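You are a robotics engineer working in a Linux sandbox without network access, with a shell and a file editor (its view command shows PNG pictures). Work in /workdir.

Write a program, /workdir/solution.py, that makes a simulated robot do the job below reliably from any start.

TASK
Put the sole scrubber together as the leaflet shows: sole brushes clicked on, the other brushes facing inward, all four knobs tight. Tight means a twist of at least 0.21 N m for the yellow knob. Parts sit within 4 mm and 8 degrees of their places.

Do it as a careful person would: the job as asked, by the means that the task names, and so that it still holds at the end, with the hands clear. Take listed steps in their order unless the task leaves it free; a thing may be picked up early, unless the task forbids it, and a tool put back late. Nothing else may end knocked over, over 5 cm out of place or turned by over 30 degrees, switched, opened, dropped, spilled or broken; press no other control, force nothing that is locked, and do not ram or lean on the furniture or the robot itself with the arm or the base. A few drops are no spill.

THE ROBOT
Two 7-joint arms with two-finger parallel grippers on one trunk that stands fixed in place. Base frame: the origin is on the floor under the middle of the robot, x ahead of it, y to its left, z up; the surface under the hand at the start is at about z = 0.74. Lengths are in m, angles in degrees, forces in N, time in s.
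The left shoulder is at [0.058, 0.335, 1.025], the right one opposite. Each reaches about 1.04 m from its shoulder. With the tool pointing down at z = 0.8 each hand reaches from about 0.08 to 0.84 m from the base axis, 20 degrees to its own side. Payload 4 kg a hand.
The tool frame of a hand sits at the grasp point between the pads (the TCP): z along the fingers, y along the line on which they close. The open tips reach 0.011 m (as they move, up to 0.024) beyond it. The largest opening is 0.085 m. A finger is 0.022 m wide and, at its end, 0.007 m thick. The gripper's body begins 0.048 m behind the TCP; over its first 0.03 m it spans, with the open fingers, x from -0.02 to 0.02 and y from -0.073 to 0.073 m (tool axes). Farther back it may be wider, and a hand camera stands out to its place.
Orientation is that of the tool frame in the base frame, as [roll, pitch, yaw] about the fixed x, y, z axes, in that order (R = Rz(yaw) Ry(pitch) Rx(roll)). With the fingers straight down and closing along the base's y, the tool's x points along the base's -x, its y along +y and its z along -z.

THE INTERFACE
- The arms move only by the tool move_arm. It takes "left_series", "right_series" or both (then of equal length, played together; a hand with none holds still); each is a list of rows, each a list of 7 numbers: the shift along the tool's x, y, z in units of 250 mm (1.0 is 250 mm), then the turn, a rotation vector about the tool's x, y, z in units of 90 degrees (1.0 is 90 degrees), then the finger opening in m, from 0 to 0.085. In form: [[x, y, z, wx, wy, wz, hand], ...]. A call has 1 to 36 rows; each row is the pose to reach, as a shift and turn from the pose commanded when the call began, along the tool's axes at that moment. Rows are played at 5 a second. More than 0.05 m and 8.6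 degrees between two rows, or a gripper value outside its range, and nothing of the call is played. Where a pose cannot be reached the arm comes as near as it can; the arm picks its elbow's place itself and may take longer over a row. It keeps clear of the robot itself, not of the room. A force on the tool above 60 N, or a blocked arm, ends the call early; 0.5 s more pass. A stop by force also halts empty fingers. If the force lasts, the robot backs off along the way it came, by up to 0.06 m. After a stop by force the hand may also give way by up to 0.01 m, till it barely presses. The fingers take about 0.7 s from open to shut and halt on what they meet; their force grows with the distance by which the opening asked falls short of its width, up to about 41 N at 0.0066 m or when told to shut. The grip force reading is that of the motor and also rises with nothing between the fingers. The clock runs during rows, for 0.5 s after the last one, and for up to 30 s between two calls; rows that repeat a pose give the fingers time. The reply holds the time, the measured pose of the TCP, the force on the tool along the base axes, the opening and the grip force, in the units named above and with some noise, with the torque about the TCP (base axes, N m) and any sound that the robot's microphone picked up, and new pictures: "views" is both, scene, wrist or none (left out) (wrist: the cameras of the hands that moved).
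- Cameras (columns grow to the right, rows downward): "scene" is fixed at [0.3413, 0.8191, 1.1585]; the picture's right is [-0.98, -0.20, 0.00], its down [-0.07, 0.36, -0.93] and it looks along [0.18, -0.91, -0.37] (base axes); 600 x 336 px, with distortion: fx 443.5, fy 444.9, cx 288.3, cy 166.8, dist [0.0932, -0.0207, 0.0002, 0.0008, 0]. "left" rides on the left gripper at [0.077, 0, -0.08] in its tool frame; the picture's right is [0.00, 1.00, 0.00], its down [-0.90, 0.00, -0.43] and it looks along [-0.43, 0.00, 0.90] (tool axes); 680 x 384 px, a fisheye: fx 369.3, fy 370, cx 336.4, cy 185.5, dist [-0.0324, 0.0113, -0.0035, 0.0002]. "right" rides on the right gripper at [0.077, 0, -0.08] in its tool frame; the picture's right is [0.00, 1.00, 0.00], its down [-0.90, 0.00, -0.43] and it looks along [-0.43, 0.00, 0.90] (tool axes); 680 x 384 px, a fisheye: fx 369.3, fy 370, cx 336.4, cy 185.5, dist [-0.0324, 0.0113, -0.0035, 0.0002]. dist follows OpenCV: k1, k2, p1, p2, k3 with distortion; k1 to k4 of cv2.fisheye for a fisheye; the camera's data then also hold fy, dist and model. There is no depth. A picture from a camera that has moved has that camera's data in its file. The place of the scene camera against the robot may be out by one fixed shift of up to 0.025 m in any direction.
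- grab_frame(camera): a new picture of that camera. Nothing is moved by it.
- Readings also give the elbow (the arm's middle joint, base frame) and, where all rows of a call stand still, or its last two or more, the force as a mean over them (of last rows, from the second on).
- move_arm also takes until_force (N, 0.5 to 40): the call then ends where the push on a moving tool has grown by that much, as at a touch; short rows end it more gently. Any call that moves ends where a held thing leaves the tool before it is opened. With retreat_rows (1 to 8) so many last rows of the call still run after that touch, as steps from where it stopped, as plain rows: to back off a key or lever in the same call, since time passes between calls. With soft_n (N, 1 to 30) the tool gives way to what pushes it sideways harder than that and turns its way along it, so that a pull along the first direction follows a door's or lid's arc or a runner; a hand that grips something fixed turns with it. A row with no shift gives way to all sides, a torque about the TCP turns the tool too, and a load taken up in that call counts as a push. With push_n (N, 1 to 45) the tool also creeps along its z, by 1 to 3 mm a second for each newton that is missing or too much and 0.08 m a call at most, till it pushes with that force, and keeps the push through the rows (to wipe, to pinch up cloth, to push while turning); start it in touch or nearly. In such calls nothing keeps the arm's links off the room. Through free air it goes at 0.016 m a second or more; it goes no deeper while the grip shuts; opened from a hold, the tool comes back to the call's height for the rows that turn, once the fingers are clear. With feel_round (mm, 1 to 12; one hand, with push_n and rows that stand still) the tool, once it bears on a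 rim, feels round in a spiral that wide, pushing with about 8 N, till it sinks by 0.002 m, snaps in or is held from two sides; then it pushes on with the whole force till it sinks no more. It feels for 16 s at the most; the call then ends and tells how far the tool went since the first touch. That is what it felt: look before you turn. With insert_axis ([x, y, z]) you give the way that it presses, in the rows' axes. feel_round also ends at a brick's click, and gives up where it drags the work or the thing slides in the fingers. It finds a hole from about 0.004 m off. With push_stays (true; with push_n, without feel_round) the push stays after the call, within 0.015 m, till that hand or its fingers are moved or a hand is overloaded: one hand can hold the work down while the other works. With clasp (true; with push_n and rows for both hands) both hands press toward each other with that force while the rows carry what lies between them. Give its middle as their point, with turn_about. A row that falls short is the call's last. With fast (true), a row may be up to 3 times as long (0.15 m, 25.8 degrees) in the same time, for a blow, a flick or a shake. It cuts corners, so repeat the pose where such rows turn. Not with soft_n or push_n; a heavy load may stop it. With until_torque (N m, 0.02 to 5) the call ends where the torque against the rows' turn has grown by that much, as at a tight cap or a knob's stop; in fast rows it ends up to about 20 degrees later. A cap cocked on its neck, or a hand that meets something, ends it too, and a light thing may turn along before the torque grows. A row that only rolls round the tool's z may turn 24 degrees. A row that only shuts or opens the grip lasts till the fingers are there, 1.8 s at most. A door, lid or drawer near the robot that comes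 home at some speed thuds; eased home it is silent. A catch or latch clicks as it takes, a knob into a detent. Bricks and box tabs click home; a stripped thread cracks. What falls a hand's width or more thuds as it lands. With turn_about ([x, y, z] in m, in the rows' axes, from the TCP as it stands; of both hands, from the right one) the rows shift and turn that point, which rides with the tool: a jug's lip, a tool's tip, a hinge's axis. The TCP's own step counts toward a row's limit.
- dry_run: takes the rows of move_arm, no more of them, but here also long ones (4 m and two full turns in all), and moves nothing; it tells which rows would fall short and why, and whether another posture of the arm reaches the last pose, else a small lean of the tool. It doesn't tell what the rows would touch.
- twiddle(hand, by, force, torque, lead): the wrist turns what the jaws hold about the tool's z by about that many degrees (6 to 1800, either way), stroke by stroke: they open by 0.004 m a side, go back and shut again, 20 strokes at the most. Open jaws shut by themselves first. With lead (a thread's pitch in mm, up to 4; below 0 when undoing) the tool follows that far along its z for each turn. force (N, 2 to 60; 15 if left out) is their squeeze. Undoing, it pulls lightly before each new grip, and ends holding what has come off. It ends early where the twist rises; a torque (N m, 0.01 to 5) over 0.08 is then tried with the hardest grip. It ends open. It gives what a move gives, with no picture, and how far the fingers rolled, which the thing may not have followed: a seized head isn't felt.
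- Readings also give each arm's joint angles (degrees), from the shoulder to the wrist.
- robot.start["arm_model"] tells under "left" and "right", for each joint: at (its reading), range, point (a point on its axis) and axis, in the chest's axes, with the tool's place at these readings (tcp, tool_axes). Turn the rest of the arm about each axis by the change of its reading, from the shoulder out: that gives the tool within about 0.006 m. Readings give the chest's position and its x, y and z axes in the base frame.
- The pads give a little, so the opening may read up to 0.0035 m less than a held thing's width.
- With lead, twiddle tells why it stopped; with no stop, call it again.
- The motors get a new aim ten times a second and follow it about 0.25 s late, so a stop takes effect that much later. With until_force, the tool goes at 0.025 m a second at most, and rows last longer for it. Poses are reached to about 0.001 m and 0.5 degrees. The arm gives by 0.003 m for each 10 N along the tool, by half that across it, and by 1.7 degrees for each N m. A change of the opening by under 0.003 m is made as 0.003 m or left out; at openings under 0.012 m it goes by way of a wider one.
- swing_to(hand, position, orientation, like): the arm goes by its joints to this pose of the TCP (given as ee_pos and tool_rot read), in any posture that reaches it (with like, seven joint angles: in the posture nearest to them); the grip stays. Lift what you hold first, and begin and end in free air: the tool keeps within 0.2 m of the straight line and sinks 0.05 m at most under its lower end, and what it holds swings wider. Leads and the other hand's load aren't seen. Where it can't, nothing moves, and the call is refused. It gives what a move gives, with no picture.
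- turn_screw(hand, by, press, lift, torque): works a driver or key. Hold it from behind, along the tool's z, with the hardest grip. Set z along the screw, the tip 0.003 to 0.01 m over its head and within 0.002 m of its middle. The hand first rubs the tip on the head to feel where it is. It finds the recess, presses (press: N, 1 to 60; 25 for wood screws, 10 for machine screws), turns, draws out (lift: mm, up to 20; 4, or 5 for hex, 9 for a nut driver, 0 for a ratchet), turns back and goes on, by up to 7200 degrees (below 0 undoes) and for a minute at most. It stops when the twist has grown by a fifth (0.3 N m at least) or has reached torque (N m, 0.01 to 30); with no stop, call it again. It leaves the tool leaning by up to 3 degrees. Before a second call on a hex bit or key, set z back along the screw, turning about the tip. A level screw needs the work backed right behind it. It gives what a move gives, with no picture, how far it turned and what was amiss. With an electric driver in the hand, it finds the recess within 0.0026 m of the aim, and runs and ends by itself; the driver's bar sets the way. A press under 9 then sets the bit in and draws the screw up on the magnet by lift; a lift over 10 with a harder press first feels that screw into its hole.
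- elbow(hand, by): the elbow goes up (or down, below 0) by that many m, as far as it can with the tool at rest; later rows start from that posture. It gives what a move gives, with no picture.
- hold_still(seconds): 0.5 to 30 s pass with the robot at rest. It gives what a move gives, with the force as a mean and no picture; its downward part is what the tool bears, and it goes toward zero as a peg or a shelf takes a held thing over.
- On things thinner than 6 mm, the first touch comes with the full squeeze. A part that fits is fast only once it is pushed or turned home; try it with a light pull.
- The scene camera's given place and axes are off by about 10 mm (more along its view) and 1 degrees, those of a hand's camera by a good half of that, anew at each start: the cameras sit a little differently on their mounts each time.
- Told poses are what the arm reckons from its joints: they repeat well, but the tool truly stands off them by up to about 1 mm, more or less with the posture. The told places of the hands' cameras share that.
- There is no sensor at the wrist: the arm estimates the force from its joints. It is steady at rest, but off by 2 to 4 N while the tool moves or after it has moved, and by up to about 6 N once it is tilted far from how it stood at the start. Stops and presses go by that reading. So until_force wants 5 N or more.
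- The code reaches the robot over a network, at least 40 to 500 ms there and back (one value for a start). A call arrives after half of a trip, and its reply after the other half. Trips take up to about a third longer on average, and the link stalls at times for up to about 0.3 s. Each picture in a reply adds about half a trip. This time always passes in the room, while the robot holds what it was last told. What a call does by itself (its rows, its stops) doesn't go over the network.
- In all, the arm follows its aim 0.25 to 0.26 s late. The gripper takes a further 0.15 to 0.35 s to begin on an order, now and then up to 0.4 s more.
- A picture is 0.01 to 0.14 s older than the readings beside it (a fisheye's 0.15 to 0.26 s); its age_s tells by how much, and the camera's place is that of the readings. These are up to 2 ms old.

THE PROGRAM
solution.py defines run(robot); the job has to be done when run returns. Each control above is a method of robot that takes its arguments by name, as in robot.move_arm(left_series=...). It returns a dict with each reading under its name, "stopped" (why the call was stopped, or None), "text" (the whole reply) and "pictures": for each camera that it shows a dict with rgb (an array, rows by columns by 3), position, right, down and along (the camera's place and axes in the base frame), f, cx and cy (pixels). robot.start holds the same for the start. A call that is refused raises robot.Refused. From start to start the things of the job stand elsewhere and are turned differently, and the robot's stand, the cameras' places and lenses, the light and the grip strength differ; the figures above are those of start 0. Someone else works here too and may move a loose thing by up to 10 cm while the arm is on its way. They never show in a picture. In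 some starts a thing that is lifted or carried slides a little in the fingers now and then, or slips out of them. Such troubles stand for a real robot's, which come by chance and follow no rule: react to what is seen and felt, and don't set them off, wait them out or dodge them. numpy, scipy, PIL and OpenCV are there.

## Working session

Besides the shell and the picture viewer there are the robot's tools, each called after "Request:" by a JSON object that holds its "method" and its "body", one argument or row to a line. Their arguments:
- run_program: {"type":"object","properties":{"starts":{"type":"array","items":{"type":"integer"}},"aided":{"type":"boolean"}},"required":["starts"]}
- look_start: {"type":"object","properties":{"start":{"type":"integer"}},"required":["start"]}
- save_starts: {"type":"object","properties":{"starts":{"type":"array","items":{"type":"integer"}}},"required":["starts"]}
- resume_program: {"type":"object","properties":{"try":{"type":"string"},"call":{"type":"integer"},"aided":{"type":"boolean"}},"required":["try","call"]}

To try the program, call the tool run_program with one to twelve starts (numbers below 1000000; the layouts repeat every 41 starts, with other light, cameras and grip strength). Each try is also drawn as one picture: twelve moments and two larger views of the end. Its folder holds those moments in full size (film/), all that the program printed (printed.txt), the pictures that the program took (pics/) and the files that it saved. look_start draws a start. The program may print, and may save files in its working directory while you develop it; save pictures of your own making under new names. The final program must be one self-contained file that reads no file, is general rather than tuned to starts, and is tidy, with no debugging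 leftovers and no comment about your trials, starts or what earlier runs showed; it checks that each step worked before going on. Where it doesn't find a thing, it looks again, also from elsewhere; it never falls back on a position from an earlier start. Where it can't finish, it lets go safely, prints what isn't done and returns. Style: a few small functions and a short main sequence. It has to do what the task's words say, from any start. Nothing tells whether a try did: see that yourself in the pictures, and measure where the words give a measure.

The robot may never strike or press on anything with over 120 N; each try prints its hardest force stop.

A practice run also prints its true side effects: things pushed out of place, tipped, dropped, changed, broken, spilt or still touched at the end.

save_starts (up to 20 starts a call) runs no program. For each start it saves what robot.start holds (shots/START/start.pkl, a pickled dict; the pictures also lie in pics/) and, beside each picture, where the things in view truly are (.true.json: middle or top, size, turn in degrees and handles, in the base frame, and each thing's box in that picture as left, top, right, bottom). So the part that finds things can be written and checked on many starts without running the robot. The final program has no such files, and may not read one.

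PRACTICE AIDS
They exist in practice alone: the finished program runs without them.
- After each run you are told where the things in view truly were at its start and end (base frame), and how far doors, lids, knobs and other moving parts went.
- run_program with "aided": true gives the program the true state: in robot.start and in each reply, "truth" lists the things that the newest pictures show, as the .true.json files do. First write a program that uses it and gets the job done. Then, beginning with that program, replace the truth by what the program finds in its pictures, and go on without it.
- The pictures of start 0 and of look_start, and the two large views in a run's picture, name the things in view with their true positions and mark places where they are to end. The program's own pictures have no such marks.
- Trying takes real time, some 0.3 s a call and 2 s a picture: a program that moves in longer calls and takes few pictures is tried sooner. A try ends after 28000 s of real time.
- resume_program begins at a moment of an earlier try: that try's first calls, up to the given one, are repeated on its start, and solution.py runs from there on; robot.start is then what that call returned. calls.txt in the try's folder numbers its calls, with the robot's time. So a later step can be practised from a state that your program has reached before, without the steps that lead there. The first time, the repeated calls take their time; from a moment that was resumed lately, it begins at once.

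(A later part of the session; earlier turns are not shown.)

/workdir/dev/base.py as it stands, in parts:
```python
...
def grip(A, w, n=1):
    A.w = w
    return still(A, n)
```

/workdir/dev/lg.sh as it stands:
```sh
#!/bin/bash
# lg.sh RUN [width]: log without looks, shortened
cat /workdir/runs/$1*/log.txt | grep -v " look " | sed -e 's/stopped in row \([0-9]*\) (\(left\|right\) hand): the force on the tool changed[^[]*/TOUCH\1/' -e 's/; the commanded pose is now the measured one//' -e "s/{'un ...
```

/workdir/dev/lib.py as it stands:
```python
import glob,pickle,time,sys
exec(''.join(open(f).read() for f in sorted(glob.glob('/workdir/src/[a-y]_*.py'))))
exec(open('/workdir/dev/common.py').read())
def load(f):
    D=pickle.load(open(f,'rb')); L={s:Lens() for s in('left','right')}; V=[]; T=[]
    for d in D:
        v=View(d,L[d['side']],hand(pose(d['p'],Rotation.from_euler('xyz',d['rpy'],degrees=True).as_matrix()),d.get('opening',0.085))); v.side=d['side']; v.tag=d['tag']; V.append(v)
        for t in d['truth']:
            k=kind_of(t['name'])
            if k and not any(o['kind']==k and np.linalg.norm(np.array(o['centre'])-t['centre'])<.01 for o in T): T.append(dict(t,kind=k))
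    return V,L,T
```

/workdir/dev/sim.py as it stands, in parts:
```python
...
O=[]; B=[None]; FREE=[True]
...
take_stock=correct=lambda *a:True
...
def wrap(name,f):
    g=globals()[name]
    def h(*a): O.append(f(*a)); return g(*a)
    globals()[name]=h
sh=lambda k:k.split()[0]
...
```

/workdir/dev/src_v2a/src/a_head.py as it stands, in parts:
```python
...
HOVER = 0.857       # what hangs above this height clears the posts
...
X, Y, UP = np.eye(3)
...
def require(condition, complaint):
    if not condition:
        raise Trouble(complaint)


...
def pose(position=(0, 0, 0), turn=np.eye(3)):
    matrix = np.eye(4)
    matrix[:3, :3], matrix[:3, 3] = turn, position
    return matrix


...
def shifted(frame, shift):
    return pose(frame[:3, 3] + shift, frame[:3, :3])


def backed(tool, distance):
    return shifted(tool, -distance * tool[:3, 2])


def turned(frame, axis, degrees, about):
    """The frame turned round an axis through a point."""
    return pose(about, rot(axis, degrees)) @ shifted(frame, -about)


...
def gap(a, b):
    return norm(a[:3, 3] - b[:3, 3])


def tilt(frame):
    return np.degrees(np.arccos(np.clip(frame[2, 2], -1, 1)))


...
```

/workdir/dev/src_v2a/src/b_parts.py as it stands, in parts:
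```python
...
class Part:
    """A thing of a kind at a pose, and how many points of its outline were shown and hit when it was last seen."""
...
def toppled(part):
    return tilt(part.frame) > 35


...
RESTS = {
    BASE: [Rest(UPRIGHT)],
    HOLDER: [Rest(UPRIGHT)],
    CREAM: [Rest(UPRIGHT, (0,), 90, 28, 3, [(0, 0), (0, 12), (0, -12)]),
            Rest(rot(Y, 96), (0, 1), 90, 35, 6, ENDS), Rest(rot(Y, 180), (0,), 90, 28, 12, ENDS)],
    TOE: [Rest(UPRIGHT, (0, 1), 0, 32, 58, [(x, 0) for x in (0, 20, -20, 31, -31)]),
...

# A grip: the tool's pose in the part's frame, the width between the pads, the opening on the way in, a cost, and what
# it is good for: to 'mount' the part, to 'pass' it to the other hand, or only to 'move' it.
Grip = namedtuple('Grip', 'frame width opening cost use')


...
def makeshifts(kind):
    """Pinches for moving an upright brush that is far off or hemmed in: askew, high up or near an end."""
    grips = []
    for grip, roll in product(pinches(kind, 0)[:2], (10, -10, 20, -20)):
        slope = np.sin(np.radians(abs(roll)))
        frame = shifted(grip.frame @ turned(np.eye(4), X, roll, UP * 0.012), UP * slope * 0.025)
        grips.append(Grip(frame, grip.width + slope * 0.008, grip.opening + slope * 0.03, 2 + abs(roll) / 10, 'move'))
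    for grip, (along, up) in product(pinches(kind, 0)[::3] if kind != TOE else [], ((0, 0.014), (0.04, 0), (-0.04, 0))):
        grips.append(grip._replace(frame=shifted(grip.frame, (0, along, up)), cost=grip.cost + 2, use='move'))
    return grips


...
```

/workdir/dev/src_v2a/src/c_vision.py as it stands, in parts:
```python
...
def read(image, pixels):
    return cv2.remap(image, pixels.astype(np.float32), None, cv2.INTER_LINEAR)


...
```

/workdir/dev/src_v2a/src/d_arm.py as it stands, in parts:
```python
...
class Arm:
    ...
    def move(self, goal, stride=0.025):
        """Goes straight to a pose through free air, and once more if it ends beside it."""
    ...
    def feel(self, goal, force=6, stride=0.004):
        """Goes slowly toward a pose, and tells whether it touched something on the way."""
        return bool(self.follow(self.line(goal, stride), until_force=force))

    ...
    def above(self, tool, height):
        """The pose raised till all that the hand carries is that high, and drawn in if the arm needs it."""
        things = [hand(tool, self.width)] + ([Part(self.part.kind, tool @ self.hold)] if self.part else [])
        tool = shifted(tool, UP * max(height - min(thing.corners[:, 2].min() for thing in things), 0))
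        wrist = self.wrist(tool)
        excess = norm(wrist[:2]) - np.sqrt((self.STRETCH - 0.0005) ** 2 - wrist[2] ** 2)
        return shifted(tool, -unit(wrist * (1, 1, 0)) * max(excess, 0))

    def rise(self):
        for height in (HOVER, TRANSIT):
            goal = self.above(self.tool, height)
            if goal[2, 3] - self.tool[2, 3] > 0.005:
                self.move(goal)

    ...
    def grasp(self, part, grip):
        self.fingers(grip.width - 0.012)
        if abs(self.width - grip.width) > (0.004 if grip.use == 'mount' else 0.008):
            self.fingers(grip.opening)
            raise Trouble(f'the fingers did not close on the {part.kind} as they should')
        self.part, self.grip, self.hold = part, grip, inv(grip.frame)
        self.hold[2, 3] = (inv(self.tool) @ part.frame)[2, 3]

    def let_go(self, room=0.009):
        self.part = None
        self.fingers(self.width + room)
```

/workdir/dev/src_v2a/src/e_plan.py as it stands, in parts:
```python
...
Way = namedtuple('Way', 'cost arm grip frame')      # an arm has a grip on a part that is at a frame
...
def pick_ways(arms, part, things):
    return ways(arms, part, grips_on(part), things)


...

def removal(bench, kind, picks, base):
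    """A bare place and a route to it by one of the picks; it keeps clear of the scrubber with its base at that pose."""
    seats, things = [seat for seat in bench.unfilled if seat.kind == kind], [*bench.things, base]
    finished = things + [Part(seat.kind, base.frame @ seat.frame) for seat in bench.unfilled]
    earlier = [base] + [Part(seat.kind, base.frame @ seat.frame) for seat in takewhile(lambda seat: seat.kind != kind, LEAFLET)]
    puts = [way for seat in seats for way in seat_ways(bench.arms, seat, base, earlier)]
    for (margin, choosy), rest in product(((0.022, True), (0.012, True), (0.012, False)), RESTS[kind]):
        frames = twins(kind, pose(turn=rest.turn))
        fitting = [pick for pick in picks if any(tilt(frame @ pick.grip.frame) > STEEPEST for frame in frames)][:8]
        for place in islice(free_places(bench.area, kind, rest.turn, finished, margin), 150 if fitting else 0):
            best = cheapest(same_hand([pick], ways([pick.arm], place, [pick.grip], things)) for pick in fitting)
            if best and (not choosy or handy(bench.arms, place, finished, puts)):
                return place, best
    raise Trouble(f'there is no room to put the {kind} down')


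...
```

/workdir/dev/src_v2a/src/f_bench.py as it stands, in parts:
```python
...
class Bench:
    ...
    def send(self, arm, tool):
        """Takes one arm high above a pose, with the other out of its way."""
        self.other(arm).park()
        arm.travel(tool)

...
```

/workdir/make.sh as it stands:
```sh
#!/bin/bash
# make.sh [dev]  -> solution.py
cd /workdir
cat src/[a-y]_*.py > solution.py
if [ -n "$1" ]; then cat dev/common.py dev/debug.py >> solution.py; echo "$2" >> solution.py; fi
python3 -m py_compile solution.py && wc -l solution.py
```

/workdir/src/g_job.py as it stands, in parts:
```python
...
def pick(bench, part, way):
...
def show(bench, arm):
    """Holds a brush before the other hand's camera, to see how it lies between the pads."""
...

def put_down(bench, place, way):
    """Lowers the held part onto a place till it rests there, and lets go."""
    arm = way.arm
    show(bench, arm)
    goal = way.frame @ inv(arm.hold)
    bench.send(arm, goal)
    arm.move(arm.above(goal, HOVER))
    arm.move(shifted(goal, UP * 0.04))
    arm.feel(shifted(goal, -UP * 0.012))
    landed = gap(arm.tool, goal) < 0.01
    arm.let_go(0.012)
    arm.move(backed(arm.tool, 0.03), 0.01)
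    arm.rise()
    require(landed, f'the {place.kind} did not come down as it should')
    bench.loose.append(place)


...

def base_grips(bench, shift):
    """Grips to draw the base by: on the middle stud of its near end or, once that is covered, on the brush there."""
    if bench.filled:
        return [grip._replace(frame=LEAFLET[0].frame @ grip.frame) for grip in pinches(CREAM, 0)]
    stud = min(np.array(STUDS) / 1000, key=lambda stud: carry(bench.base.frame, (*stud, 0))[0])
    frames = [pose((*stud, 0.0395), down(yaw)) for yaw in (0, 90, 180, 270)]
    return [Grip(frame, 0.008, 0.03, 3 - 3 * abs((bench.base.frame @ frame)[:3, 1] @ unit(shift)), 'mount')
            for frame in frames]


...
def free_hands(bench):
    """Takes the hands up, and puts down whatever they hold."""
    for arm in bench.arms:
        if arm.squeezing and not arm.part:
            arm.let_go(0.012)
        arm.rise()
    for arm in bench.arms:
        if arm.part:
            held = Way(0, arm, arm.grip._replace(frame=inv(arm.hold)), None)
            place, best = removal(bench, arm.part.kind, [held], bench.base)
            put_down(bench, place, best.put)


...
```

Request:
{"method": "run_program", "body": {
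  "starts": [5,7,23],
  "aided": true
}}

```text
start 5: the program ran to its end; ended at 157 s after 61 calls; force stops 0; side effects: none; picture: runs/029_start5/film.png
truly, at the start (base frame, m): scrubber base middle [0.678, 0.03, 0.792], turned -90.0 degrees; red toe brush middle [0.604, 0.265, 0.786], turned -90.0 degrees; blue side brush middle [0.73, -0.168, 0.76], turned -98.0 degrees; blue side brush middle [0.637, -0.297, 0.76], turned -148.0 degrees; spacer sleeve middle [0.528, 0.256, 0.759], turned -43.0 degrees; spacer sleeve middle [0.521, 0.147, 0.759], turned 156.0 degrees; spacer sleeve middle [0.532, -0.208, 0.759], turned 11.0 degrees; spacer sleeve middle [0.49, -0.12, 0.759], turned -165.0 degrees; black sole brush middle [0.713, 0.186, 0.758], turned -100.0 degrees; cream sole brush middle [0.762, 0.334, 0.758], turned -94.0 degrees; black sole brush middle [0.771, 0.278, 0.758], turned -96.0 degrees; yellow knob middle [0.478, 0.26, 0.75], turned 112.0 degrees; yellow knob middle [0.493, 0.201, 0.75], turned 119.0 degrees; yellow knob middle [0.484, 0.004, 0.75], turned -32.0 degrees; yellow knob middle [0.581, -0.177, 0.75], turned 174.0 degrees; brown carton right bottom flap middle [0.558, 0.67, 0.744], turned to -0.0 degrees (shut 90.0, open 0.0)
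truly, at the end (base frame, m): scrubber base middle [0.655, 0.032, 0.792], turned -90.0 degrees; red toe brush middle [0.738, 0.033, 0.8], turned -90.0 degrees; blue side brush middle [0.73, -0.168, 0.76], turned -98.0 degrees; blue side brush middle [0.637, -0.297, 0.76], turned -148.0 degrees; spacer sleeve middle [0.528, 0.256, 0.759], turned -43.0 degrees; spacer sleeve middle [0.521, 0.147, 0.759], turned 156.0 degrees; spacer sleeve middle [0.532, -0.208, 0.759], turned 11.0 degrees; spacer sleeve middle [0.49, -0.12, 0.759], turned -165.0 degrees; black sole brush middle [0.713, 0.186, 0.758], turned -100.0 degrees; cream sole brush middle [0.762, 0.334, 0.758], turned -94.0 degrees; black sole brush middle [0.771, 0.278, 0.758], turned -96.0 degrees; yellow knob middle [0.478, 0.26, 0.75], turned 112.0 degrees; yellow knob middle [0.493, 0.201, 0.75], turned 119.0 degrees; yellow knob middle [0.484, 0.004, 0.75], turned -32.0 degrees; yellow knob middle [0.581, -0.177, 0.75], turned 174.0 degrees; sole scrubber leaflet middle [1.002, 0.135, 0.873], turned -93.0 degrees
truly, parts that move: brown carton right bottom flap turns from 90 (shut) to 0 (open) degrees: -0 at the start, -0 to -0 on the way, -0 at the end; brown carton back bottom flap turns from 90 (shut) to 0 (open) degrees: 0 at the start, 0 to 0 on the way, 0 at the end
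dev stop

start 7: the program ran to its end; ended at 243 s after 89 calls; force stops 0; side effects: none; picture: runs/029_start7/film.png
truly, at the start (base frame, m): scrubber base middle [0.662, -0.078, 0.792], turned -90.0 degrees; red toe brush middle [0.546, 0.068, 0.756], turned -1.0 degrees; blue side brush middle [0.687, -0.253, 0.76], turned -93.0 degrees; blue side brush middle [0.753, -0.402, 0.76], turned 50.0 degrees; spacer sleeve middle [0.544, -0.227, 0.759], turned -31.0 degrees; spacer sleeve middle [0.482, -0.15, 0.759], turned -28.0 degrees; spacer sleeve middle [0.545, -0.315, 0.759], turned -134.0 degrees; spacer sleeve middle [0.437, -0.045, 0.759], turned -132.0 degrees; black sole brush middle [0.692, 0.085, 0.758], turned -93.0 degrees; cream sole brush middle [0.687, 0.247, 0.758], turned -88.0 degrees; black sole brush middle [0.71, 0.14, 0.758], turned -86.0 degrees; yellow knob middle [0.429, 0.149, 0.75], turned -8.0 degrees; yellow knob middle [0.498, 0.181, 0.75], turned -128.0 degrees; yellow knob middle [0.441, -0.202, 0.75], turned 21.0 degrees; yellow knob middle [0.446, -0.344, 0.75], turned -12.0 degrees; lace spool middle [0.585, -0.54, 0.752], turned 90.0 degrees
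truly, at the end (base frame, m): scrubber base middle [0.629, -0.08, 0.792], turned -90.0 degrees; red toe brush middle [0.713, -0.079, 0.8], turned -90.0 degrees; blue side brush middle [0.687, -0.253, 0.76], turned -93.0 degrees; blue side brush middle [0.753, -0.402, 0.76], turned 50.0 degrees; spacer sleeve middle [0.544, -0.227, 0.759], turned -31.0 degrees; spacer sleeve middle [0.482, -0.15, 0.759], turned -28.0 degrees; spacer sleeve middle [0.545, -0.315, 0.759], turned -134.0 degrees; spacer sleeve middle [0.437, -0.045, 0.759], turned -132.0 degrees; black sole brush middle [0.692, 0.085, 0.758], turned -93.0 degrees; cream sole brush middle [0.687, 0.247, 0.758], turned -88.0 degrees; black sole brush middle [0.71, 0.14, 0.758], turned -86.0 degrees; yellow knob middle [0.429, 0.149, 0.75], turned -8.0 degrees; yellow knob middle [0.498, 0.181, 0.75], turned -128.0 degrees; yellow knob middle [0.441, -0.202, 0.75], turned 21.0 degrees; yellow knob middle [0.446, -0.344, 0.75], turned -12.0 degrees; sole scrubber leaflet middle [0.918, -0.026, 0.873], turned -86.0 degrees
truly, parts that move: brown carton right bottom flap turns from 90 (shut) to 0 (open) degrees: -0 at the start, -0 to -0 on the way, -0 at the end; brown carton back bottom flap turns from 90 (shut) to 0 (open) degrees: 0 at the start, 0 to 0 on the way, 0 at the end
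dev stop

start 23: the program ran to its end; ended at 550 s after 199 calls; force stops 0; side effects: none; picture: runs/029_start23/film.png
truly, at the start (base frame, m): scrubber base middle [0.681, -0.072, 0.792], turned -88.0 degrees; red toe brush middle [0.588, 0.211, 0.77], turned 112.0 degrees; blue side brush middle [0.779, -0.238, 0.76], turned -84.0 degrees; blue side brush middle [0.817, -0.369, 0.76], turned -164.0 degrees; spacer sleeve middle [0.598, 0.085, 0.759], turned -122.0 degrees; spacer sleeve middle [0.829, -0.044, 0.759], turned 63.0 degrees; spacer sleeve middle [0.476, 0.109, 0.759], turned 135.0 degrees; spacer sleeve middle [0.667, -0.223, 0.759], turned -171.0 degrees; black sole brush middle [0.732, 0.103, 0.758], turned -95.0 degrees; cream sole brush middle [0.709, 0.253, 0.758], turned -89.0 degrees; black sole brush middle [0.749, 0.187, 0.758], turned -86.0 degrees; yellow knob middle [0.527, 0.111, 0.75], turned -60.0 degrees; yellow knob middle [0.501, 0.197, 0.75], turned -61.0 degrees; yellow knob middle [0.514, 0.017, 0.75], turned 85.0 degrees; yellow knob middle [0.512, -0.205, 0.75], turned 88.0 degrees; lace spool middle [0.635, -0.54, 0.752], turned 90.0 degrees
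truly, at the end (base frame, m): scrubber base middle [0.648, -0.056, 0.792], turned -93.0 degrees; red toe brush middle [0.732, -0.06, 0.8], turned -93.0 degrees; blue side brush middle [0.779, -0.238, 0.76], turned -84.0 degrees; blue side brush middle [0.817, -0.369, 0.76], turned -164.0 degrees; spacer sleeve middle [0.598, 0.085, 0.759], turned -122.0 degrees; spacer sleeve middle [0.497, 0.02, 0.759], turned 125.0 degrees; spacer sleeve middle [0.476, 0.109, 0.759], turned 135.0 degrees; spacer sleeve middle [0.667, -0.223, 0.759], turned -171.0 degrees; black sole brush middle [0.732, 0.103, 0.758], turned -95.0 degrees; cream sole brush middle [0.709, 0.253, 0.758], turned -89.0 degrees; black sole brush middle [0.749, 0.187, 0.758], turned -86.0 degrees; yellow knob middle [0.527, 0.111, 0.75], turned -60.0 degrees; yellow knob middle [0.501, 0.197, 0.75], turned -61.0 degrees; yellow knob middle [0.497, -0.04, 0.75], turned 30.0 degrees; yellow knob middle [0.506, -0.203, 0.75], turned 93.0 degrees; sole scrubber leaflet middle [0.996, -0.031, 0.873], turned -84.0 degrees
truly, parts that move: brown carton right bottom flap turns from 90 (shut) to 0 (open) degrees: -0 at the start, -0 to -0 on the way, -0 at the end; brown carton back bottom flap turns from 90 (shut) to 0 (open) degrees: 0 at the start, 0 to 0 on the way, 0 at the end
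the toe brush is not where it was
dev stop
```

```bash
cd /workdir; for r in 029_start5 029_start7 029_start23; do echo == $r; dev/lg.sh $r 150 | grep -E "show|CHECK toe|INHAND|SLID|TROUBLE|hand_over|put_down|mount|relocate|pick|feel_round|heard" ; done
```

```text
== 029_start5
 104 pick toe brush
 113 CHECK toe brush moved 0.4 -1.7,0.2,-0.0 y-1 t0 m0.85/105 
 116 CHECK toe brush moved 0.2 -1.9,0.1,-0.0 y-1 t0 m0.74/121 
 125 mount toe brush
 125 show left
 134 CHECK toe brush moved 2.2 0.4,1.4,0.3 y-0 t1 m0.97/91 
 134 INHAND before -0.5,0.3,-0.9 y-1 t0 m0.74/121 
 147 CHECK toe brush moved 0.5 -1.0,-0.9,-0.1 y-0 t0 m0.58/105 
 147 INHAND before -1.0,-0.4,-0.3 y-0 t0 m0.74/121 
 152 SLID toe brush True [-0.3 -1.3 -0.1] turn 0.5
== 029_start7
 139 pick toe brush
 147 CHECK toe brush moved 10.0 -0.7,0.5,-2.5 y-1 t-1 m0.99/91 
 151 CHECK toe brush moved 0.3 -0.9,0.4,-2.5 y-1 t-1 m0.90/91 
 170 hand_over left
 170 show left
 176 CHECK toe brush moved 2.1 0.2,0.9,0.3 y-1 t1 m0.89/133 
 176 INHAND before -0.7,-0.4,-1.3 y-3 t1 m0.90/91 TAKEN
 188 CHECK toe brush moved 2.0 1.9,-0.9,2.1 y-0 t1 m0.75/125 
 190 CHECK toe brush moved 1.2 0.9,-0.5,1.6 y-0 t1 m0.92/130 
 193 CHECK toe brush moved 0.5 0.6,-0.2,1.4 y-0 t1 m0.83/127 
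 207 mount toe brush
 207 show right
 216 CHECK toe brush moved 2.5 -0.2,-0.0,-1.5 y0 t0 m0.98/86 
 216 INHAND before -0.3,-1.4,0.2 y-0 t1 m0.83/127 TAKEN
 231 CHECK toe brush moved 0.8 0.0,1.2,-0.8 y-0 t0 m0.67/83 
 231 INHAND before 0.0,0.4,-1.1 y-0 t0 m0.83/127 
 236 SLID toe brush True [-0.1 -1. -1.3] turn 0.3
== 029_start23
 103 relocate knob base
 103 pick knob
 133 put_down knob
 133 show left
 183 relocate sleeve base
 183 pick sleeve
 201 put_down sleeve
 201 show right
 219 relocate toe brush base
 219 pick toe brush
 233 CHECK toe brush moved 0.7 1.0,0.0,-0.8 y-1 t1 m0.95/129 
 237 CHECK toe brush moved 0.4 0.7,0.1,-0.8 y-1 t1 m0.92/135 
 248 put_down toe brush
 248 show left
 259 CHECK toe brush moved 0.0 -0.5,8.1,-2.9 y-0 t-17 m0.30/145 AGAINST
 259 INHAND before -0.5,8.1,-2.9 y-0 t-17 m0.92/135 
 281 pick toe brush
 290 CHECK toe brush moved 0.0 -7.9,-14.6,20.0 y-12 t-76 m0.08/130 AGAINST
 290 TROUBLE the toe brush is not where it was
 445 pick toe brush
 460 CHECK toe brush moved 0.1 0.6,-1.1,-0.2 y-1 t1 m0.65/158 
 464 CHECK toe brush moved 0.4 0.6,-1.5,-0.2 y-1 t1 m0.71/143 
 474 hand_over right
 474 show right
 480 CHECK toe brush moved 1.3 -0.6,0.3,1.5 y-0 t0 m0.81/139 
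 480 INHAND before 0.4,0.6,1.1 y-1 t0 m0.71/143 
 494 CHECK toe brush moved 3.3 0.3,-2.4,0.1 y-1 t0 m0.94/127 
 496 CHECK toe brush moved 2.2 1.4,-0.7,1.1 y-1 t0 m0.71/121 
 498 CHECK toe brush moved 0.7 1.5,-0.2,1.5 y-1 t0 m0.73/119 
 512 mount toe brush
 512 show left
 520 CHECK toe brush moved 1.1 1.3,-0.9,-0.0 y-0 t0 m0.63/138 
 520 INHAND before 1.5,-0.2,0.8 y-0 t0 m0.73/119 
 533 CHECK toe brush moved 1.4 -1.0,0.4,0.9 y-1 t0 m0.78/77 
 533 INHAND before -1.1,-0.6,1.8 y-1 t0 m0.73/119 
 542 #194 l {'push_n': 8, 'feel_round': 5} [0.7328, -0.0314, 0.8385] [-179, -42, -94] w 0.032 F [-2, 0, 3] stopped in row 4 (left hand): it sank and b
 544 SLID toe brush True [-2.5 -0.7 1.2] turn 0.6
```

```bash
cd /workdir && dev/lg.sh 029_start23 170 | awk '$1>=219 && $1<=292'; grep " look " runs/029_start23/log.txt | awk '$1>=219 && $1<=292'; cat dev/pic.py; cat dev/off.py
```

```text
 219 #79 r [0.4965, -0.0028, 0.9558] [-180, -30, 90] w 0.032 F [-2, 2, 1] 
 219 relocate toe brush base
 219 pick toe brush
 221 #80 l [0.3603, 0.5, 1.1001] [180, 0, 30] w 0.0525 F [0, 0, 2] 
 226 #81 swing r [0.3597, -0.4997, 1.0998] [-180, 0, -30] w 0.032 F [0, 0, 1] 
 233 #82 swing l [0.6309, 0.2279, 0.9617] [-157, 0, 111] w 0.0525 F [-1, 0, 0] 
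 233 CHECK toe brush moved 0.7 1.0,0.0,-0.8 y-1 t1 m0.95/129 
 235 #84 l [0.6325, 0.2274, 0.8892] [-157, -1, 111] w 0.0525 F [1, -1, 0] 
 237 #85 l [0.6326, 0.2265, 0.8551] [-157, 0, 111] w 0.0525 F [-1, -1, -1] 
 237 CHECK toe brush moved 0.4 0.7,0.1,-0.8 y-1 t1 m0.92/135 
 238 #87 l [0.6274, 0.2257, 0.8414] [-157, -1, 111] w 0.0525 F [-1, -1, 0] 
 242 #88 l uf6 [0.6119, 0.2197, 0.8038] [-157, 0, 111] w 0.0525 F [1, 0, 0] 
 243 #89 l [0.6118, 0.2194, 0.8073] [-157, 0, 111] w 0.0365 F [0, -1, 5] 
 245 #90 l [0.6115, 0.2194, 0.9197] [-157, 0, 111] w 0.0323 F [-1, -1, -1] 
 246 #91 l [0.6114, 0.2193, 0.9237] [-157, 0, 111] w 0.0323 F [0, 0, 0] 
 248 #92 l [0.6113, 0.219, 0.9965] [-157, 0, 111] w 0.0323 F [1, -1, -1] 
 248 put_down toe brush
 248 show left
 255 #93 swing l [0.5208, 0.0494, 1.0158] [140, 0, 0] w 0.0323 F [-1, -4, 1] 
 259 #94 swing r [0.5009, -0.1019, 1.0872] [-130, 0, 0] w 0.032 F [-2, 4, 0] 
 259 CHECK toe brush moved 0.0 -0.5,8.1,-2.9 y-0 t-17 m0.30/145 AGAINST
 259 INHAND before -0.5,8.1,-2.9 y-0 t-17 m0.92/135 
 263 #96 swing r [0.3599, -0.5002, 1.1] [-180, 0, -30] w 0.032 F [0, 1, 0] 
 268 #97 swing l [0.5577, -0.2372, 1.018] [160, 0, 30] w 0.0323 F [-1, -2, -1] 
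 270 #98 l [0.5564, -0.2376, 0.9449] [160, 0, 30] w 0.0323 F [0, -1, 0] 
 272 #99 l [0.5573, -0.2378, 0.8708] [160, 0, 30] w 0.0323 F [-1, -1, -1] 
 275 #100 l uf6 [0.5568, -0.2377, 0.8306] [160, 0, 30] w 0.0323 F [-2, -1, 1] TOUCH12
 276 #101 l [0.5568, -0.2377, 0.8305] [160, 0, 30] w 0.0445 F [-2, -1, 1] 
 278 #102 l [0.5515, -0.2287, 0.8588] [160, 0, 30] w 0.0445 F [-2, 1, 1] 
 279 #103 l [0.5522, -0.2287, 0.8881] [160, 0, 30] w 0.0445 F [-2, 0, -1] 
 281 #104 l [0.5517, -0.2291, 0.9611] [160, 0, 30] w 0.0445 F [0, -1, 2] 
 281 CHOSE toe brush [ 0.557 -0.24 0.786] right p20 right p20 cost 3.0
 281 pick toe brush
 282 #105 r [0.3598, -0.5001, 1.1001] [-180, 0, -30] w 0.0419 F [0, 1, 1] 
 287 #106 swing l [0.3597, 0.4995, 1.1002] [-180, 0, 30] w 0.0445 F [-2, -1, 0] 
 290 #107 swing r [0.5799, -0.2302, 0.9541] [180, 20, 30] w 0.0419 F [0, 0, 3] 
 290 CHECK toe brush moved 0.0 -7.9,-14.6,20.0 y-12 t-76 m0.08/130 AGAINST
 290 TROUBLE the toe brush is not where it was
 290 free_hands
 290 take_stock
 292 #109 l [0.3602, 0.4992, 1.1001] [-180, 0, 30] w 0.0851 F [-2, 0, 1] 
   233    #83 look l pic17
   237    #86 look l pic18
   259    #95 look r pic19
   290    #108 look r pic20
# pic.py RUN idx... : overlays of the believed things on the program's pictures -> dev/a.png
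exec(open('/workdir/dev/lib.py').read())
def loadrun(run):
    d=glob.glob(f'/workdir/runs/{run}*')[0]; P=pickle.load(open(d+'/pics.pkl','rb'))
    fs=[f for f in sorted(glob.glob(d+'/pics/*.png'),key=lambda f:int(f.split('/')[-1].split('_')[0])) if not f.split('/')[-1].startswith('000')]
    for p,f in zip(P,fs): p['file']=f
    return P
def view_of(p,lens=None):
    p['rgb']=cv2.imread(p['file'])[...,::-1].copy()
    if lens is None: lens=Lens(); lens.offset=p['offset']; lens.white=p['white']
    return View(p,lens,hand(p['tool'],p['width']))
def things_of(p): return [Part(k,f.copy()) for k,f in p['things']]
def truths_of(p): return [true_part(dict(t,kind=kind_of(t['name']))) for t in p['truth'] or [] if kind_of(t['name'])]
if __name__=='__main__' and sys.argv[0].endswith('pic.py'):
    P=loadrun(sys.argv[1]); ims=[]; raw='-r' in sys.argv; idx=[int(a) for a in sys.argv[2:] if a[0]!='-']
    for i in idx:
        v=view_of(P[i]); z=2 if len(idx)==1 else 1
        im=overlay(v,[] if raw else things_of(P[i]),z).copy(); cv2.putText(im,str(i),(5,16),0,0.5,(0,0,255),1); ims.append(im)
    c=1 if len(ims)==1 else 2
    while len(ims)%c: ims.append(ims[0]*0)
    cv2.imwrite('/workdir/dev/a.png',np.vstack([np.hstack(ims[i:i+c]) for i in range(0,len(ims),c)]))
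# pic.py RUN idx... : overlays of the believed things on the program's pictures -> dev/a.png
exec(open('/workdir/dev/lib.py').read())
def loadrun(run):
    d=glob.glob(f'/workdir/runs/{run}*')[0]; P=pickle.load(open(d+'/pics.pkl','rb'))
    fs=[f for f in sorted(glob.glob(d+'/pics/*.png'),key=lambda f:int(f.split('/')[-1].split('_')[0])) if not f.split('/')[-1].startswith('000')]
    for p,f in zip(P,fs): p['file']=f
    return P
def view_of(p,lens=None):
    p['rgb']=cv2.imread(p['file'])[...,::-1].copy()
    if lens is None: lens=Lens(); lens.offset=p['offset']; lens.white=p['white']
    return View(p,lens,hand(p['tool'],p['width']))
def things_of(p): return [Part(k,f.copy()) for k,f in p['things']]
def truths_of(p): return [true_part(dict(t,kind=kind_of(t['name']))) for t in p['truth'] or [] if kind_of(t['name'])]
COUNT={SIDE:2,TOE:1,KNOB:4,BLACK:2,CREAM:1,SLEEVE:4}
def scene(a):
    if a.startswith('data'):
        V,L,T=load(a); V=[v for v in V if v.tag=='survey']
        rough=next(sightings(BASE,RESTS[BASE][0],V))
        for side in L: b=calibrate(L[side],[v for v in V if v.side==side],rough)
        return V,T,[b]
    run,i,j=a.split(':'); P=loadrun(run); last=P[-1]; off={p['side']:p for p in P}; P=P[int(i):int(j) if j else None]
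    for p in P: p['offset']=off[p['side']]['offset']
    V=[view_of(p) for p in P]; T=[]
    for p in P[::-1]:
        for t in p['truth'] or []:
            k=kind_of(t['name'])
            if k and t['centre'][2]>.7 and not any(o['kind']==k and norm(np.array(o['centre'])-t['centre'])<.012 for o in T): T.append(dict(t,kind=k))
    known=[p for p in things_of(P[-1] if P[-1]['things'] else last) if p.kind in (BASE,HOLDER) or (p.frame[2,3]>.751 and tilt(p.frame)<3)]
    return V,T,known
```

```bash
cd /workdir && python3 dev/pic.py 029_start23 18 19 20 17 -r
```

```text
(no output)
```

View /workdir/dev/a.png

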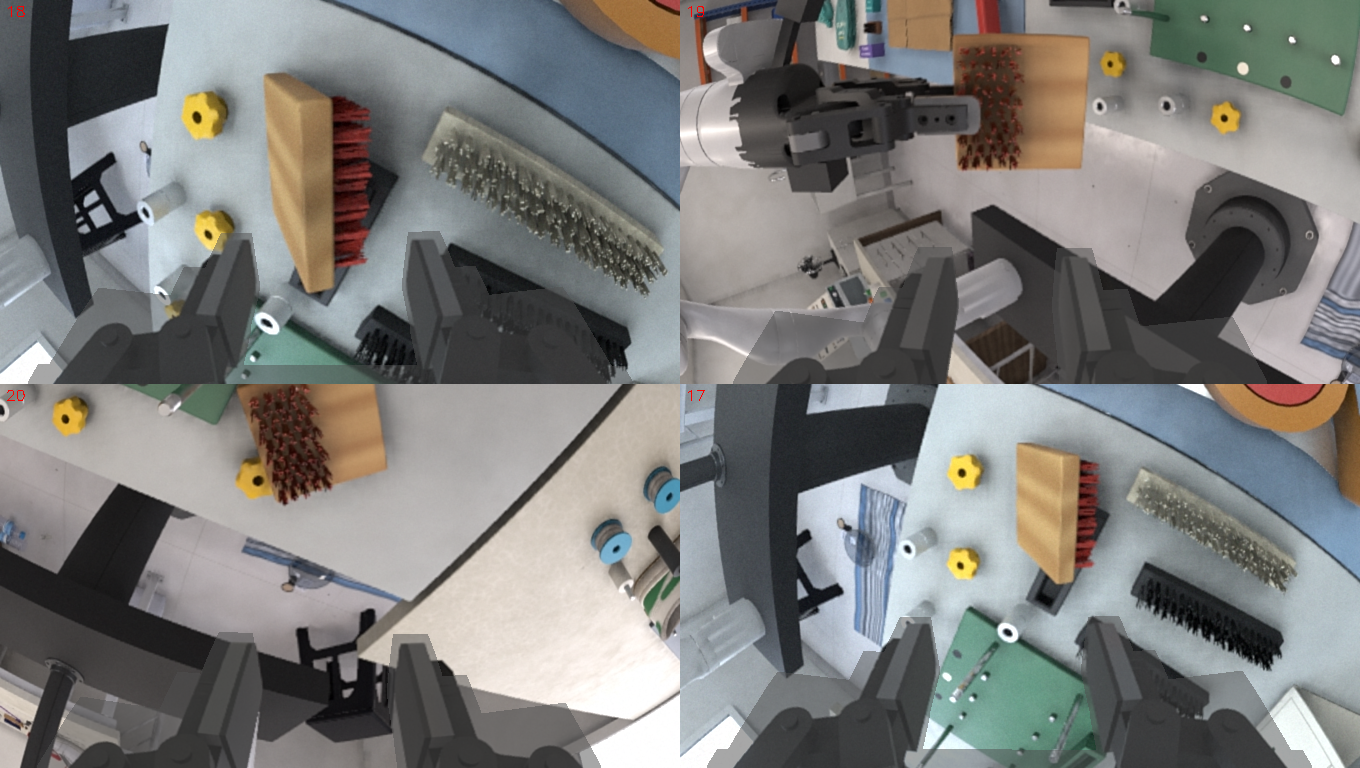

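```bash
cd /workdir && python3 - <<'EOF'
p='src/b_parts.py'; s=open(p).read()
s=s.replace('''# A grip: the tool's pose in the part's frame, the width between the pads, the opening on the way in, a cost, and what
# it is good for: to 'mount' the part, to 'pass' it to the other hand, or only to 'move' it.
Grip = namedtuple('Grip', 'frame width opening cost use')
''','''# A grip: the tool's pose in the part's frame, the width between the pads, the opening on the way in, a cost, what it is
# good for (to 'mount' the part, to 'pass' it to the other hand, or only to 'move' it), and how the pads square it up.
Grip = namedtuple('Grip', 'frame width opening cost use squaring', defaults=[np.eye(4)])
''')
s=s.replace('''        slope = np.sin(np.radians(abs(roll)))
        frame = shifted(grip.frame @ turned(np.eye(4), X, roll, UP * 0.012), UP * slope * 0.025)
        grips.append(Grip(frame, grip.width + slope * 0.008, grip.opening + slope * 0.03, 2 + abs(roll) / 10, 'move'))
''','''        slope, askew = np.sin(np.radians(abs(roll))), turned(np.eye(4), X, roll, UP * 0.012)
        frame = shifted(grip.frame @ askew, UP * slope * 0.025)
        grips.append(Grip(frame, grip.width + slope * 0.008, grip.opening + slope * 0.03, 2 + abs(roll) / 10, 'move', askew))
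''')
open(p,'w').write(s)
p='src/d_arm.py'; s=open(p).read()
s=s.replace('''        self.part, self.grip, self.hold = part, grip, inv(grip.frame)
        self.hold[2, 3] = (inv(self.tool) @ part.frame)[2, 3]
''','''        hold = inv(grip.frame)
        hold[2, 3] = (inv(self.tool) @ part.frame)[2, 3]
        self.part, self.grip, self.hold = part, grip, grip.squaring @ hold
''')
open(p,'w').write(s)
p='src/e_plan.py'; s=open(p).read()
s=s.replace('''def removal(bench, kind, picks, base):
    """A bare place and a route to it by one of the picks; it keeps clear of the scrubber with its base at that pose."""
    seats, things = [seat for seat in bench.unfilled if seat.kind == kind], [*bench.things, base]
''','''def removal(bench, kind, picks, base, shunned=()):
    """A bare place and a route to it by one of the picks; it keeps clear of the scrubber with its base at that pose."""
    seats, things = [seat for seat in bench.unfilled if seat.kind == kind], [*bench.things, base, *shunned]
''')
s=s.replace('''    for (margin, choosy), rest in product(((0.022, True), (0.012, True), (0.012, False)), RESTS[kind]):
''','''    for choosy, rest, margin in product((True, False), RESTS[kind], (0.04, 0.022, 0.012)):
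''')
open(p,'w').write(s)
p='src/g_job.py'; s=open(p).read()
old=s[s.index('def put_down'):s.index('def base_grips')]
new='''def put_down(bench, arm, base, shunned=()):
    """Lowers the held part onto a handy place, clear of the scrubber with its base at that pose, and lets go."""
    show(bench, arm)
    held = Way(0, arm, arm.grip._replace(frame=inv(arm.hold)), None)
    place, best = removal(bench, arm.part.kind, [held], base, shunned)
    goal = best.put.frame @ inv(arm.hold)
    bench.send(arm, goal)
    arm.move(arm.above(goal, HOVER))
    arm.move(shifted(goal, UP * 0.04))
    arm.feel(shifted(goal, -UP * 0.012))
    landed = gap(arm.tool, goal) < 0.01
    arm.let_go(0.012)
    arm.move(backed(arm.tool, 0.03), 0.01)
    arm.rise()
    require(landed, f'the {place.kind} did not come down as it should')
    bench.loose.append(place)
    return place


def relocate(bench, part, base):
    picks = sorted(pick_ways(bench.arms, part, bench.things), key=lambda way: way.cost)
    way, former = removal(bench, part.kind, picks, base)[1].pick, Part(part.kind, part.frame)
    pick(bench, part, way)
    if toppled(put_down(bench, way.arm, base, [former])):
        take_stock(bench)


'''
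s=s.replace(old,new)
s=s.replace('''            held = Way(0, arm, arm.grip._replace(frame=inv(arm.hold)), None)
            place, best = removal(bench, arm.part.kind, [held], bench.base)
            put_down(bench, place, best.put)
''','''            put_down(bench, arm, bench.base)
''')
open(p,'w').write(s)
EOF
cat dev/sim.py | head -80
```

```text
# kinematic check of the planner on true poses.  sim.py [-t kind/rest] starts...
exec(open('/workdir/dev/lib.py').read())
sys.path.insert(0,'dev'); from truth import things as TT
import traceback
class Fake:
    class Refused(Exception): pass
    start={s+k:v for s in('left','right') for k,v in(('_tool_rot',[180,0,0]),('_ee_pos',[.5,0,1]),('_grip_width',.085))}|{'text':''}
O=[]; B=[None]; FREE=[True]
def setpose(a,t):
    a.tool=t; a.parked=False
    if a.part: a.part.frame=t@a.hold
    if norm(a.wrist(t))>a.STRETCH+.004: O.append('[far %.0f]'%((norm(a.wrist(t))-a.STRETCH)*1000))
def follow(a,poses,**k):
    for t in poses:
        setpose(a,t)
        if B[0].base is not None and t[2,3]<.95 and not k:
            pts=points_near(t[:3,3],B[0].things)
            if hand(t,max(a.opening,a.grip.width if a.part else 0)).distance(pts)<-.002 and 'HIT' not in O[-1:]: O.append('HIT')
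    if not a.part: a.width=a.opening
    return ''
Arm.follow=follow; Arm.swing=lambda a,t:setpose(a,t); Arm.look=lambda a:None
def grasp(a,part,grip): a.opening=grip.width-.012; a.width=grip.width; a.part,a.grip,a.hold=part,grip,inv(a.tool)@part.frame
Arm.grasp=grasp
take_stock=correct=lambda *a:True
def click_on(arm,goal): setpose(arm,goal); return True
slide_on=click_on
def tighten(arm): arm.let_go()
def finish_step(bench,seat,arm):
    arm.let_go(); bench.filled.append(seat); bench.begun=None; arm.rise()
def put_down(bench,place,way):
    arm=way.arm; goal=way.frame@inv(arm.hold); bench.send(arm,goal); arm.move(arm.above(goal,HOVER)); arm.feel(goal); arm.let_go(.012); arm.move(backed(arm.tool,.03)); arm.rise(); bench.loose.append(place)
def wrap(name,f):
    g=globals()[name]
    def h(*a): O.append(f(*a)); return g(*a)
    globals()[name]=h
sh=lambda k:k.split()[0]
wrap('put_down',lambda b,p,w:'move:%s(t%.0f,p%.0f)'%(sh(p.kind),tilt(p.frame),180-tilt(w.frame@w.grip.frame)))
wrap('drag_base',lambda b,s:'DRAG%.0f'%(norm(s)*100)); wrap('hand_over',lambda b,g,p:'pass:'+sh(g.part.kind))
def scenario(s,top):
    P=[true_part(dict(t,kind=kind_of(t['name']))) for t in TT(s) if kind_of(t['name'])]
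    b=B[0]=Bench(Fake); b.base=[p for p in P if p.kind==BASE][0]; b.holders=[p for p in P if p.kind==HOLDER]; b.loose=[p for p in P if p.kind not in(BASE,HOLDER)]
    M=np.array([t.middle[:2] for t in b.things]); b.area=np.maximum(M.min(0), (0, -0.36)), np.minimum(M.max(0) + (0.03, 0.02), (0.73, 0.36)); rng=np.random.default_rng(s)
    try:
        bring_base_near(b)
        if top:
            k=[k for k in RESTS if top.split('/')[0] in k][0]; rest=RESTS[k][int(top.split('/')[1])]
            while b.unfilled[0].kind!=k: fill_next_seat(b)
            O.clear(); C=[p for p in b.loose if p.kind==k]; p=C[rng.integers(len(C))]; b.loose.remove(p)
            for i in range(200):
                q=resting(k,rot(UP,heading(p.frame)+(rng.normal()*25 if k not in(KNOB,SLEEVE) else rng.uniform(0,360))+180*rng.integers(2))@rest.turn,p.middle+rng.normal(size=3)*.03)
                if q.distance(points_near(q.middle,b.things))>.002 and q.corners[:,0].min()>b.area[0][0]-.04: break
            b.loose.append(q); O.append(str(q.middle[:2].round(2)))
        while b.unfilled and not (top and not any(x.kind==k for x in b.unfilled)): fill_next_seat(b)
    except Trouble as t: O.append('TROUBLE %s'%t)
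    except Exception: O.append(traceback.format_exc()[-160:].replace("\n"," "))
args=sys.argv[1:]; tops=[a for a in args if '/' in a] or [None]; S=[int(a) for a in args if '/' not in a] or range(30)
for top in tops:
  for s in S:
    O.clear(); t0=time.time(); scenario(s,top); print(top or '',s,*O,'%.0fs'%(time.time()-t0),flush=True)
```

```bash
cd /workdir && python3 - <<'EOF'
p='dev/sim.py'; s=open(p).read()
old=s[s.index('def put_down'):s.index('def wrap')]
new='''def put_down(bench,arm,base,shunned=()):
    held=Way(0,arm,arm.grip._replace(frame=inv(arm.hold)),None); place,best=removal(bench,arm.part.kind,[held],base,shunned); w=best.put
    O.append('move:%s(t%.0f,p%.0f)'%(sh(place.kind),tilt(place.frame),180-tilt(w.frame@w.grip.frame)))
    goal=w.frame@inv(arm.hold); bench.send(arm,goal); arm.move(arm.above(goal,HOVER)); arm.feel(goal); arm.let_go(.012); arm.move(backed(arm.tool,.03)); arm.rise(); bench.loose.append(place); return place
show=lambda *a:None
'''
s=s.replace(old,new)
s=s.replace("wrap('put_down',lambda b,p,w:'move:%s(t%.0f,p%.0f)'%(sh(p.kind),tilt(p.frame),180-tilt(w.frame@w.grip.frame)))\n","")
s=s.replace("a.part,a.grip,a.hold=part,grip,inv(a.tool)@part.frame","a.part,a.grip,a.hold=part,grip,grip.squaring@inv(a.tool)@part.frame")
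open(p,'w').write(s)
EOF
cat dev/lib.py | head; ./make.sh; export OMP_NUM_THREADS=1; (timeout 560 python3 dev/sim.py $(seq 0 14) > /tmp/s1.txt &  timeout 560 python3 dev/sim.py $(seq 15 29) > /tmp/s2.txt; wait); cat /tmp/s1.txt /tmp/s2.txt | cut -c1-200
```

```text
import glob,pickle,time,sys
exec(''.join(open(f).read() for f in sorted(glob.glob('/workdir/src/[a-y]_*.py'))))
exec(open('/workdir/dev/common.py').read())
def load(f):
    D=pickle.load(open(f,'rb')); L={s:Lens() for s in('left','right')}; V=[]; T=[]
    for d in D:
        v=View(d,L[d['side']],hand(pose(d['p'],Rotation.from_euler('xyz',d['rpy'],degrees=True).as_matrix()),d.get('opening',0.085))); v.side=d['side']; v.tag=d['tag']; V.append(v)
        for t in d['truth']:
            k=kind_of(t['name'])
            if k and not any(o['kind']==k and np.linalg.norm(np.array(o['centre'])-t['centre'])<.01 for o in T): T.append(dict(t,kind=k))
1409 solution.py
 0  fill_next_seat   File "<string>", line 1328, in mount   File "<string>", line 1128, in check_in_hand AttributeError: 'NoneType' object has no attribute 'lens'  1s
 1 DRAG5  fill_next_seat   File "<string>", line 1328, in mount   File "<string>", line 1128, in check_in_hand AttributeError: 'NoneType' object has no attribute 'lens'  1s
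 2  fill_next_seat   File "<string>", line 1328, in mount   File "<string>", line 1128, in check_in_hand AttributeError: 'NoneType' object has no attribute 'lens'  0s
 3  fill_next_seat   File "<string>", line 1328, in mount   File "<string>", line 1128, in check_in_hand AttributeError: 'NoneType' object has no attribute 'lens'  0s
 4 DRAG1  fill_next_seat   File "<string>", line 1328, in mount   File "<string>", line 1128, in check_in_hand AttributeError: 'NoneType' object has no attribute 'lens'  1s
 5 DRAG2  fill_next_seat   File "<string>", line 1328, in mount   File "<string>", line 1128, in check_in_hand AttributeError: 'NoneType' object has no attribute 'lens'  1s
 6  fill_next_seat   File "<string>", line 1328, in mount   File "<string>", line 1128, in check_in_hand AttributeError: 'NoneType' object has no attribute 'lens'  0s
 7 DRAG3  fill_next_seat   File "<string>", line 1328, in mount   File "<string>", line 1128, in check_in_hand AttributeError: 'NoneType' object has no attribute 'lens'  1s
 8  fill_next_seat   File "<string>", line 1328, in mount   File "<string>", line 1128, in check_in_hand AttributeError: 'NoneType' object has no attribute 'lens'  0s
 9  fill_next_seat   File "<string>", line 1328, in mount   File "<string>", line 1128, in check_in_hand AttributeError: 'NoneType' object has no attribute 'lens'  0s
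 10 move:sleeve(t0,p0) move:sleeve(t0,p0) move:sleeve(t0,p0) move:knob(t0,p0) DRAG8  fill_next_seat   File "<string>", line 1328, in mount   File "<string>", line 1128, in check_in_hand AttributeError
 11 DRAG4  fill_next_seat   File "<string>", line 1328, in mount   File "<string>", line 1128, in check_in_hand AttributeError: 'NoneType' object has no attribute 'lens'  1s
 12 move:knob(t0,p0) DRAG2  fill_next_seat   File "<string>", line 1328, in mount   File "<string>", line 1128, in check_in_hand AttributeError: 'NoneType' object has no attribute 'lens'  2s
 13  fill_next_seat   File "<string>", line 1328, in mount   File "<string>", line 1128, in check_in_hand AttributeError: 'NoneType' object has no attribute 'lens'  0s
 14 move:sleeve(t0,p0) move:knob(t0,p0) DRAG4  fill_next_seat   File "<string>", line 1328, in mount   File "<string>", line 1128, in check_in_hand AttributeError: 'NoneType' object has no attribute '
 15 DRAG4  fill_next_seat   File "<string>", line 1328, in mount   File "<string>", line 1128, in check_in_hand AttributeError: 'NoneType' object has no attribute 'lens'  1s
 16  fill_next_seat   File "<string>", line 1328, in mount   File "<string>", line 1128, in check_in_hand AttributeError: 'NoneType' object has no attribute 'lens'  0s
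 17  fill_next_seat   File "<string>", line 1328, in mount   File "<string>", line 1128, in check_in_hand AttributeError: 'NoneType' object has no attribute 'lens'  0s
 18  fill_next_seat   File "<string>", line 1328, in mount   File "<string>", line 1128, in check_in_hand AttributeError: 'NoneType' object has no attribute 'lens'  0s
 19  fill_next_seat   File "<string>", line 1328, in mount   File "<string>", line 1128, in check_in_hand AttributeError: 'NoneType' object has no attribute 'lens'  0s
 20  fill_next_seat   File "<string>", line 1328, in mount   File "<string>", line 1128, in check_in_hand AttributeError: 'NoneType' object has no attribute 'lens'  0s
 21  fill_next_seat   File "<string>", line 1328, in mount   File "<string>", line 1128, in check_in_hand AttributeError: 'NoneType' object has no attribute 'lens'  0s
 22  fill_next_seat   File "<string>", line 1328, in mount   File "<string>", line 1128, in check_in_hand AttributeError: 'NoneType' object has no attribute 'lens'  0s
 23 move:knob(t0,p0) DRAG4  fill_next_seat   File "<string>", line 1328, in mount   File "<string>", line 1128, in check_in_hand AttributeError: 'NoneType' object has no attribute 'lens'  3s
 24  fill_next_seat   File "<string>", line 1328, in mount   File "<string>", line 1128, in check_in_hand AttributeError: 'NoneType' object has no attribute 'lens'  0s
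 25  fill_next_seat   File "<string>", line 1328, in mount   File "<string>", line 1128, in check_in_hand AttributeError: 'NoneType' object has no attribute 'lens'  0s
 26 DRAG1  fill_next_seat   File "<string>", line 1328, in mount   File "<string>", line 1128, in check_in_hand AttributeError: 'NoneType' object has no attribute 'lens'  1s
 27 DRAG3  fill_next_seat   File "<string>", line 1328, in mount   File "<string>", line 1128, in check_in_hand AttributeError: 'NoneType' object has no attribute 'lens'  1s
 28  fill_next_seat   File "<string>", line 1328, in mount   File "<string>", line 1128, in check_in_hand AttributeError: 'NoneType' object has no attribute 'lens'  0s
 29  fill_next_seat   File "<string>", line 1328, in mount   File "<string>", line 1128, in check_in_hand AttributeError: 'NoneType' object has no attribute 'lens'  0s
```

```bash
cd /workdir && sed -i 's/^show=lambda \*a:None/show=check_in_hand=lambda *a:None/' dev/sim.py; export OMP_NUM_THREADS=1; timeout 60 python3 dev/sim.py 23 | cut -c1-200 && (timeout 480 python3 dev/sim.py $(seq 0 14) > /tmp/s1.txt &  timeout 480 python3 dev/sim.py $(seq 15 29) > /tmp/s2.txt; wait); cat /tmp/s1.txt /tmp/s2.txt | awk 'NF>2' | cut -c1-170
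```

```text
 23 move:knob(t0,p0) DRAG4 move:sleeve(t0,p30) move:toe(t0,p20) move:side(t0,p0) move:knob(t0,p0) 15s
 0 pass:toe 8s
 1 DRAG5 pass:toe 8s
 2 pass:toe 5s
 3 move:black(t0,p30) pass:toe move:knob(t0,p0) 9s
 4 DRAG1 pass:toe 5s
 5 DRAG2 move:black(t0,p20) 7s
 6 move:knob(t0,p20) move:knob(t0,p0) 5s
 7 DRAG3 pass:toe move:knob(t0,p0) 6s
 9 pass:toe 6s
 10 move:sleeve(t0,p0) move:sleeve(t0,p0) move:sleeve(t0,p0) move:knob(t0,p0) DRAG8 pass:toe 21s
 11 DRAG4 move:side(t0,p0) 9s
 12 move:knob(t0,p0) DRAG2 7s
 13 pass:toe move:knob(t0,p0) 6s
 14 move:sleeve(t0,p0) move:knob(t0,p0) DRAG4 pass:toe move:knob(t0,p10) 14s
 15 DRAG4 pass:toe 6s
 16 pass:toe 7s
 18 pass:toe 5s
 20 move:knob(t0,p0) 4s
 21 move:black(t0,p20) 6s
 23 move:knob(t0,p0) DRAG4 move:sleeve(t0,p30) move:toe(t0,p20) move:side(t0,p0) move:knob(t0,p0) 13s
 24 pass:toe 6s
 25 move:knob(t0,p0) 7s
 26 DRAG1 6s
 27 DRAG3 pass:toe move:side(t0,p10) 8s
 29 pass:toe move:side(t0,p10) move:knob(t0,p10) 7s
```

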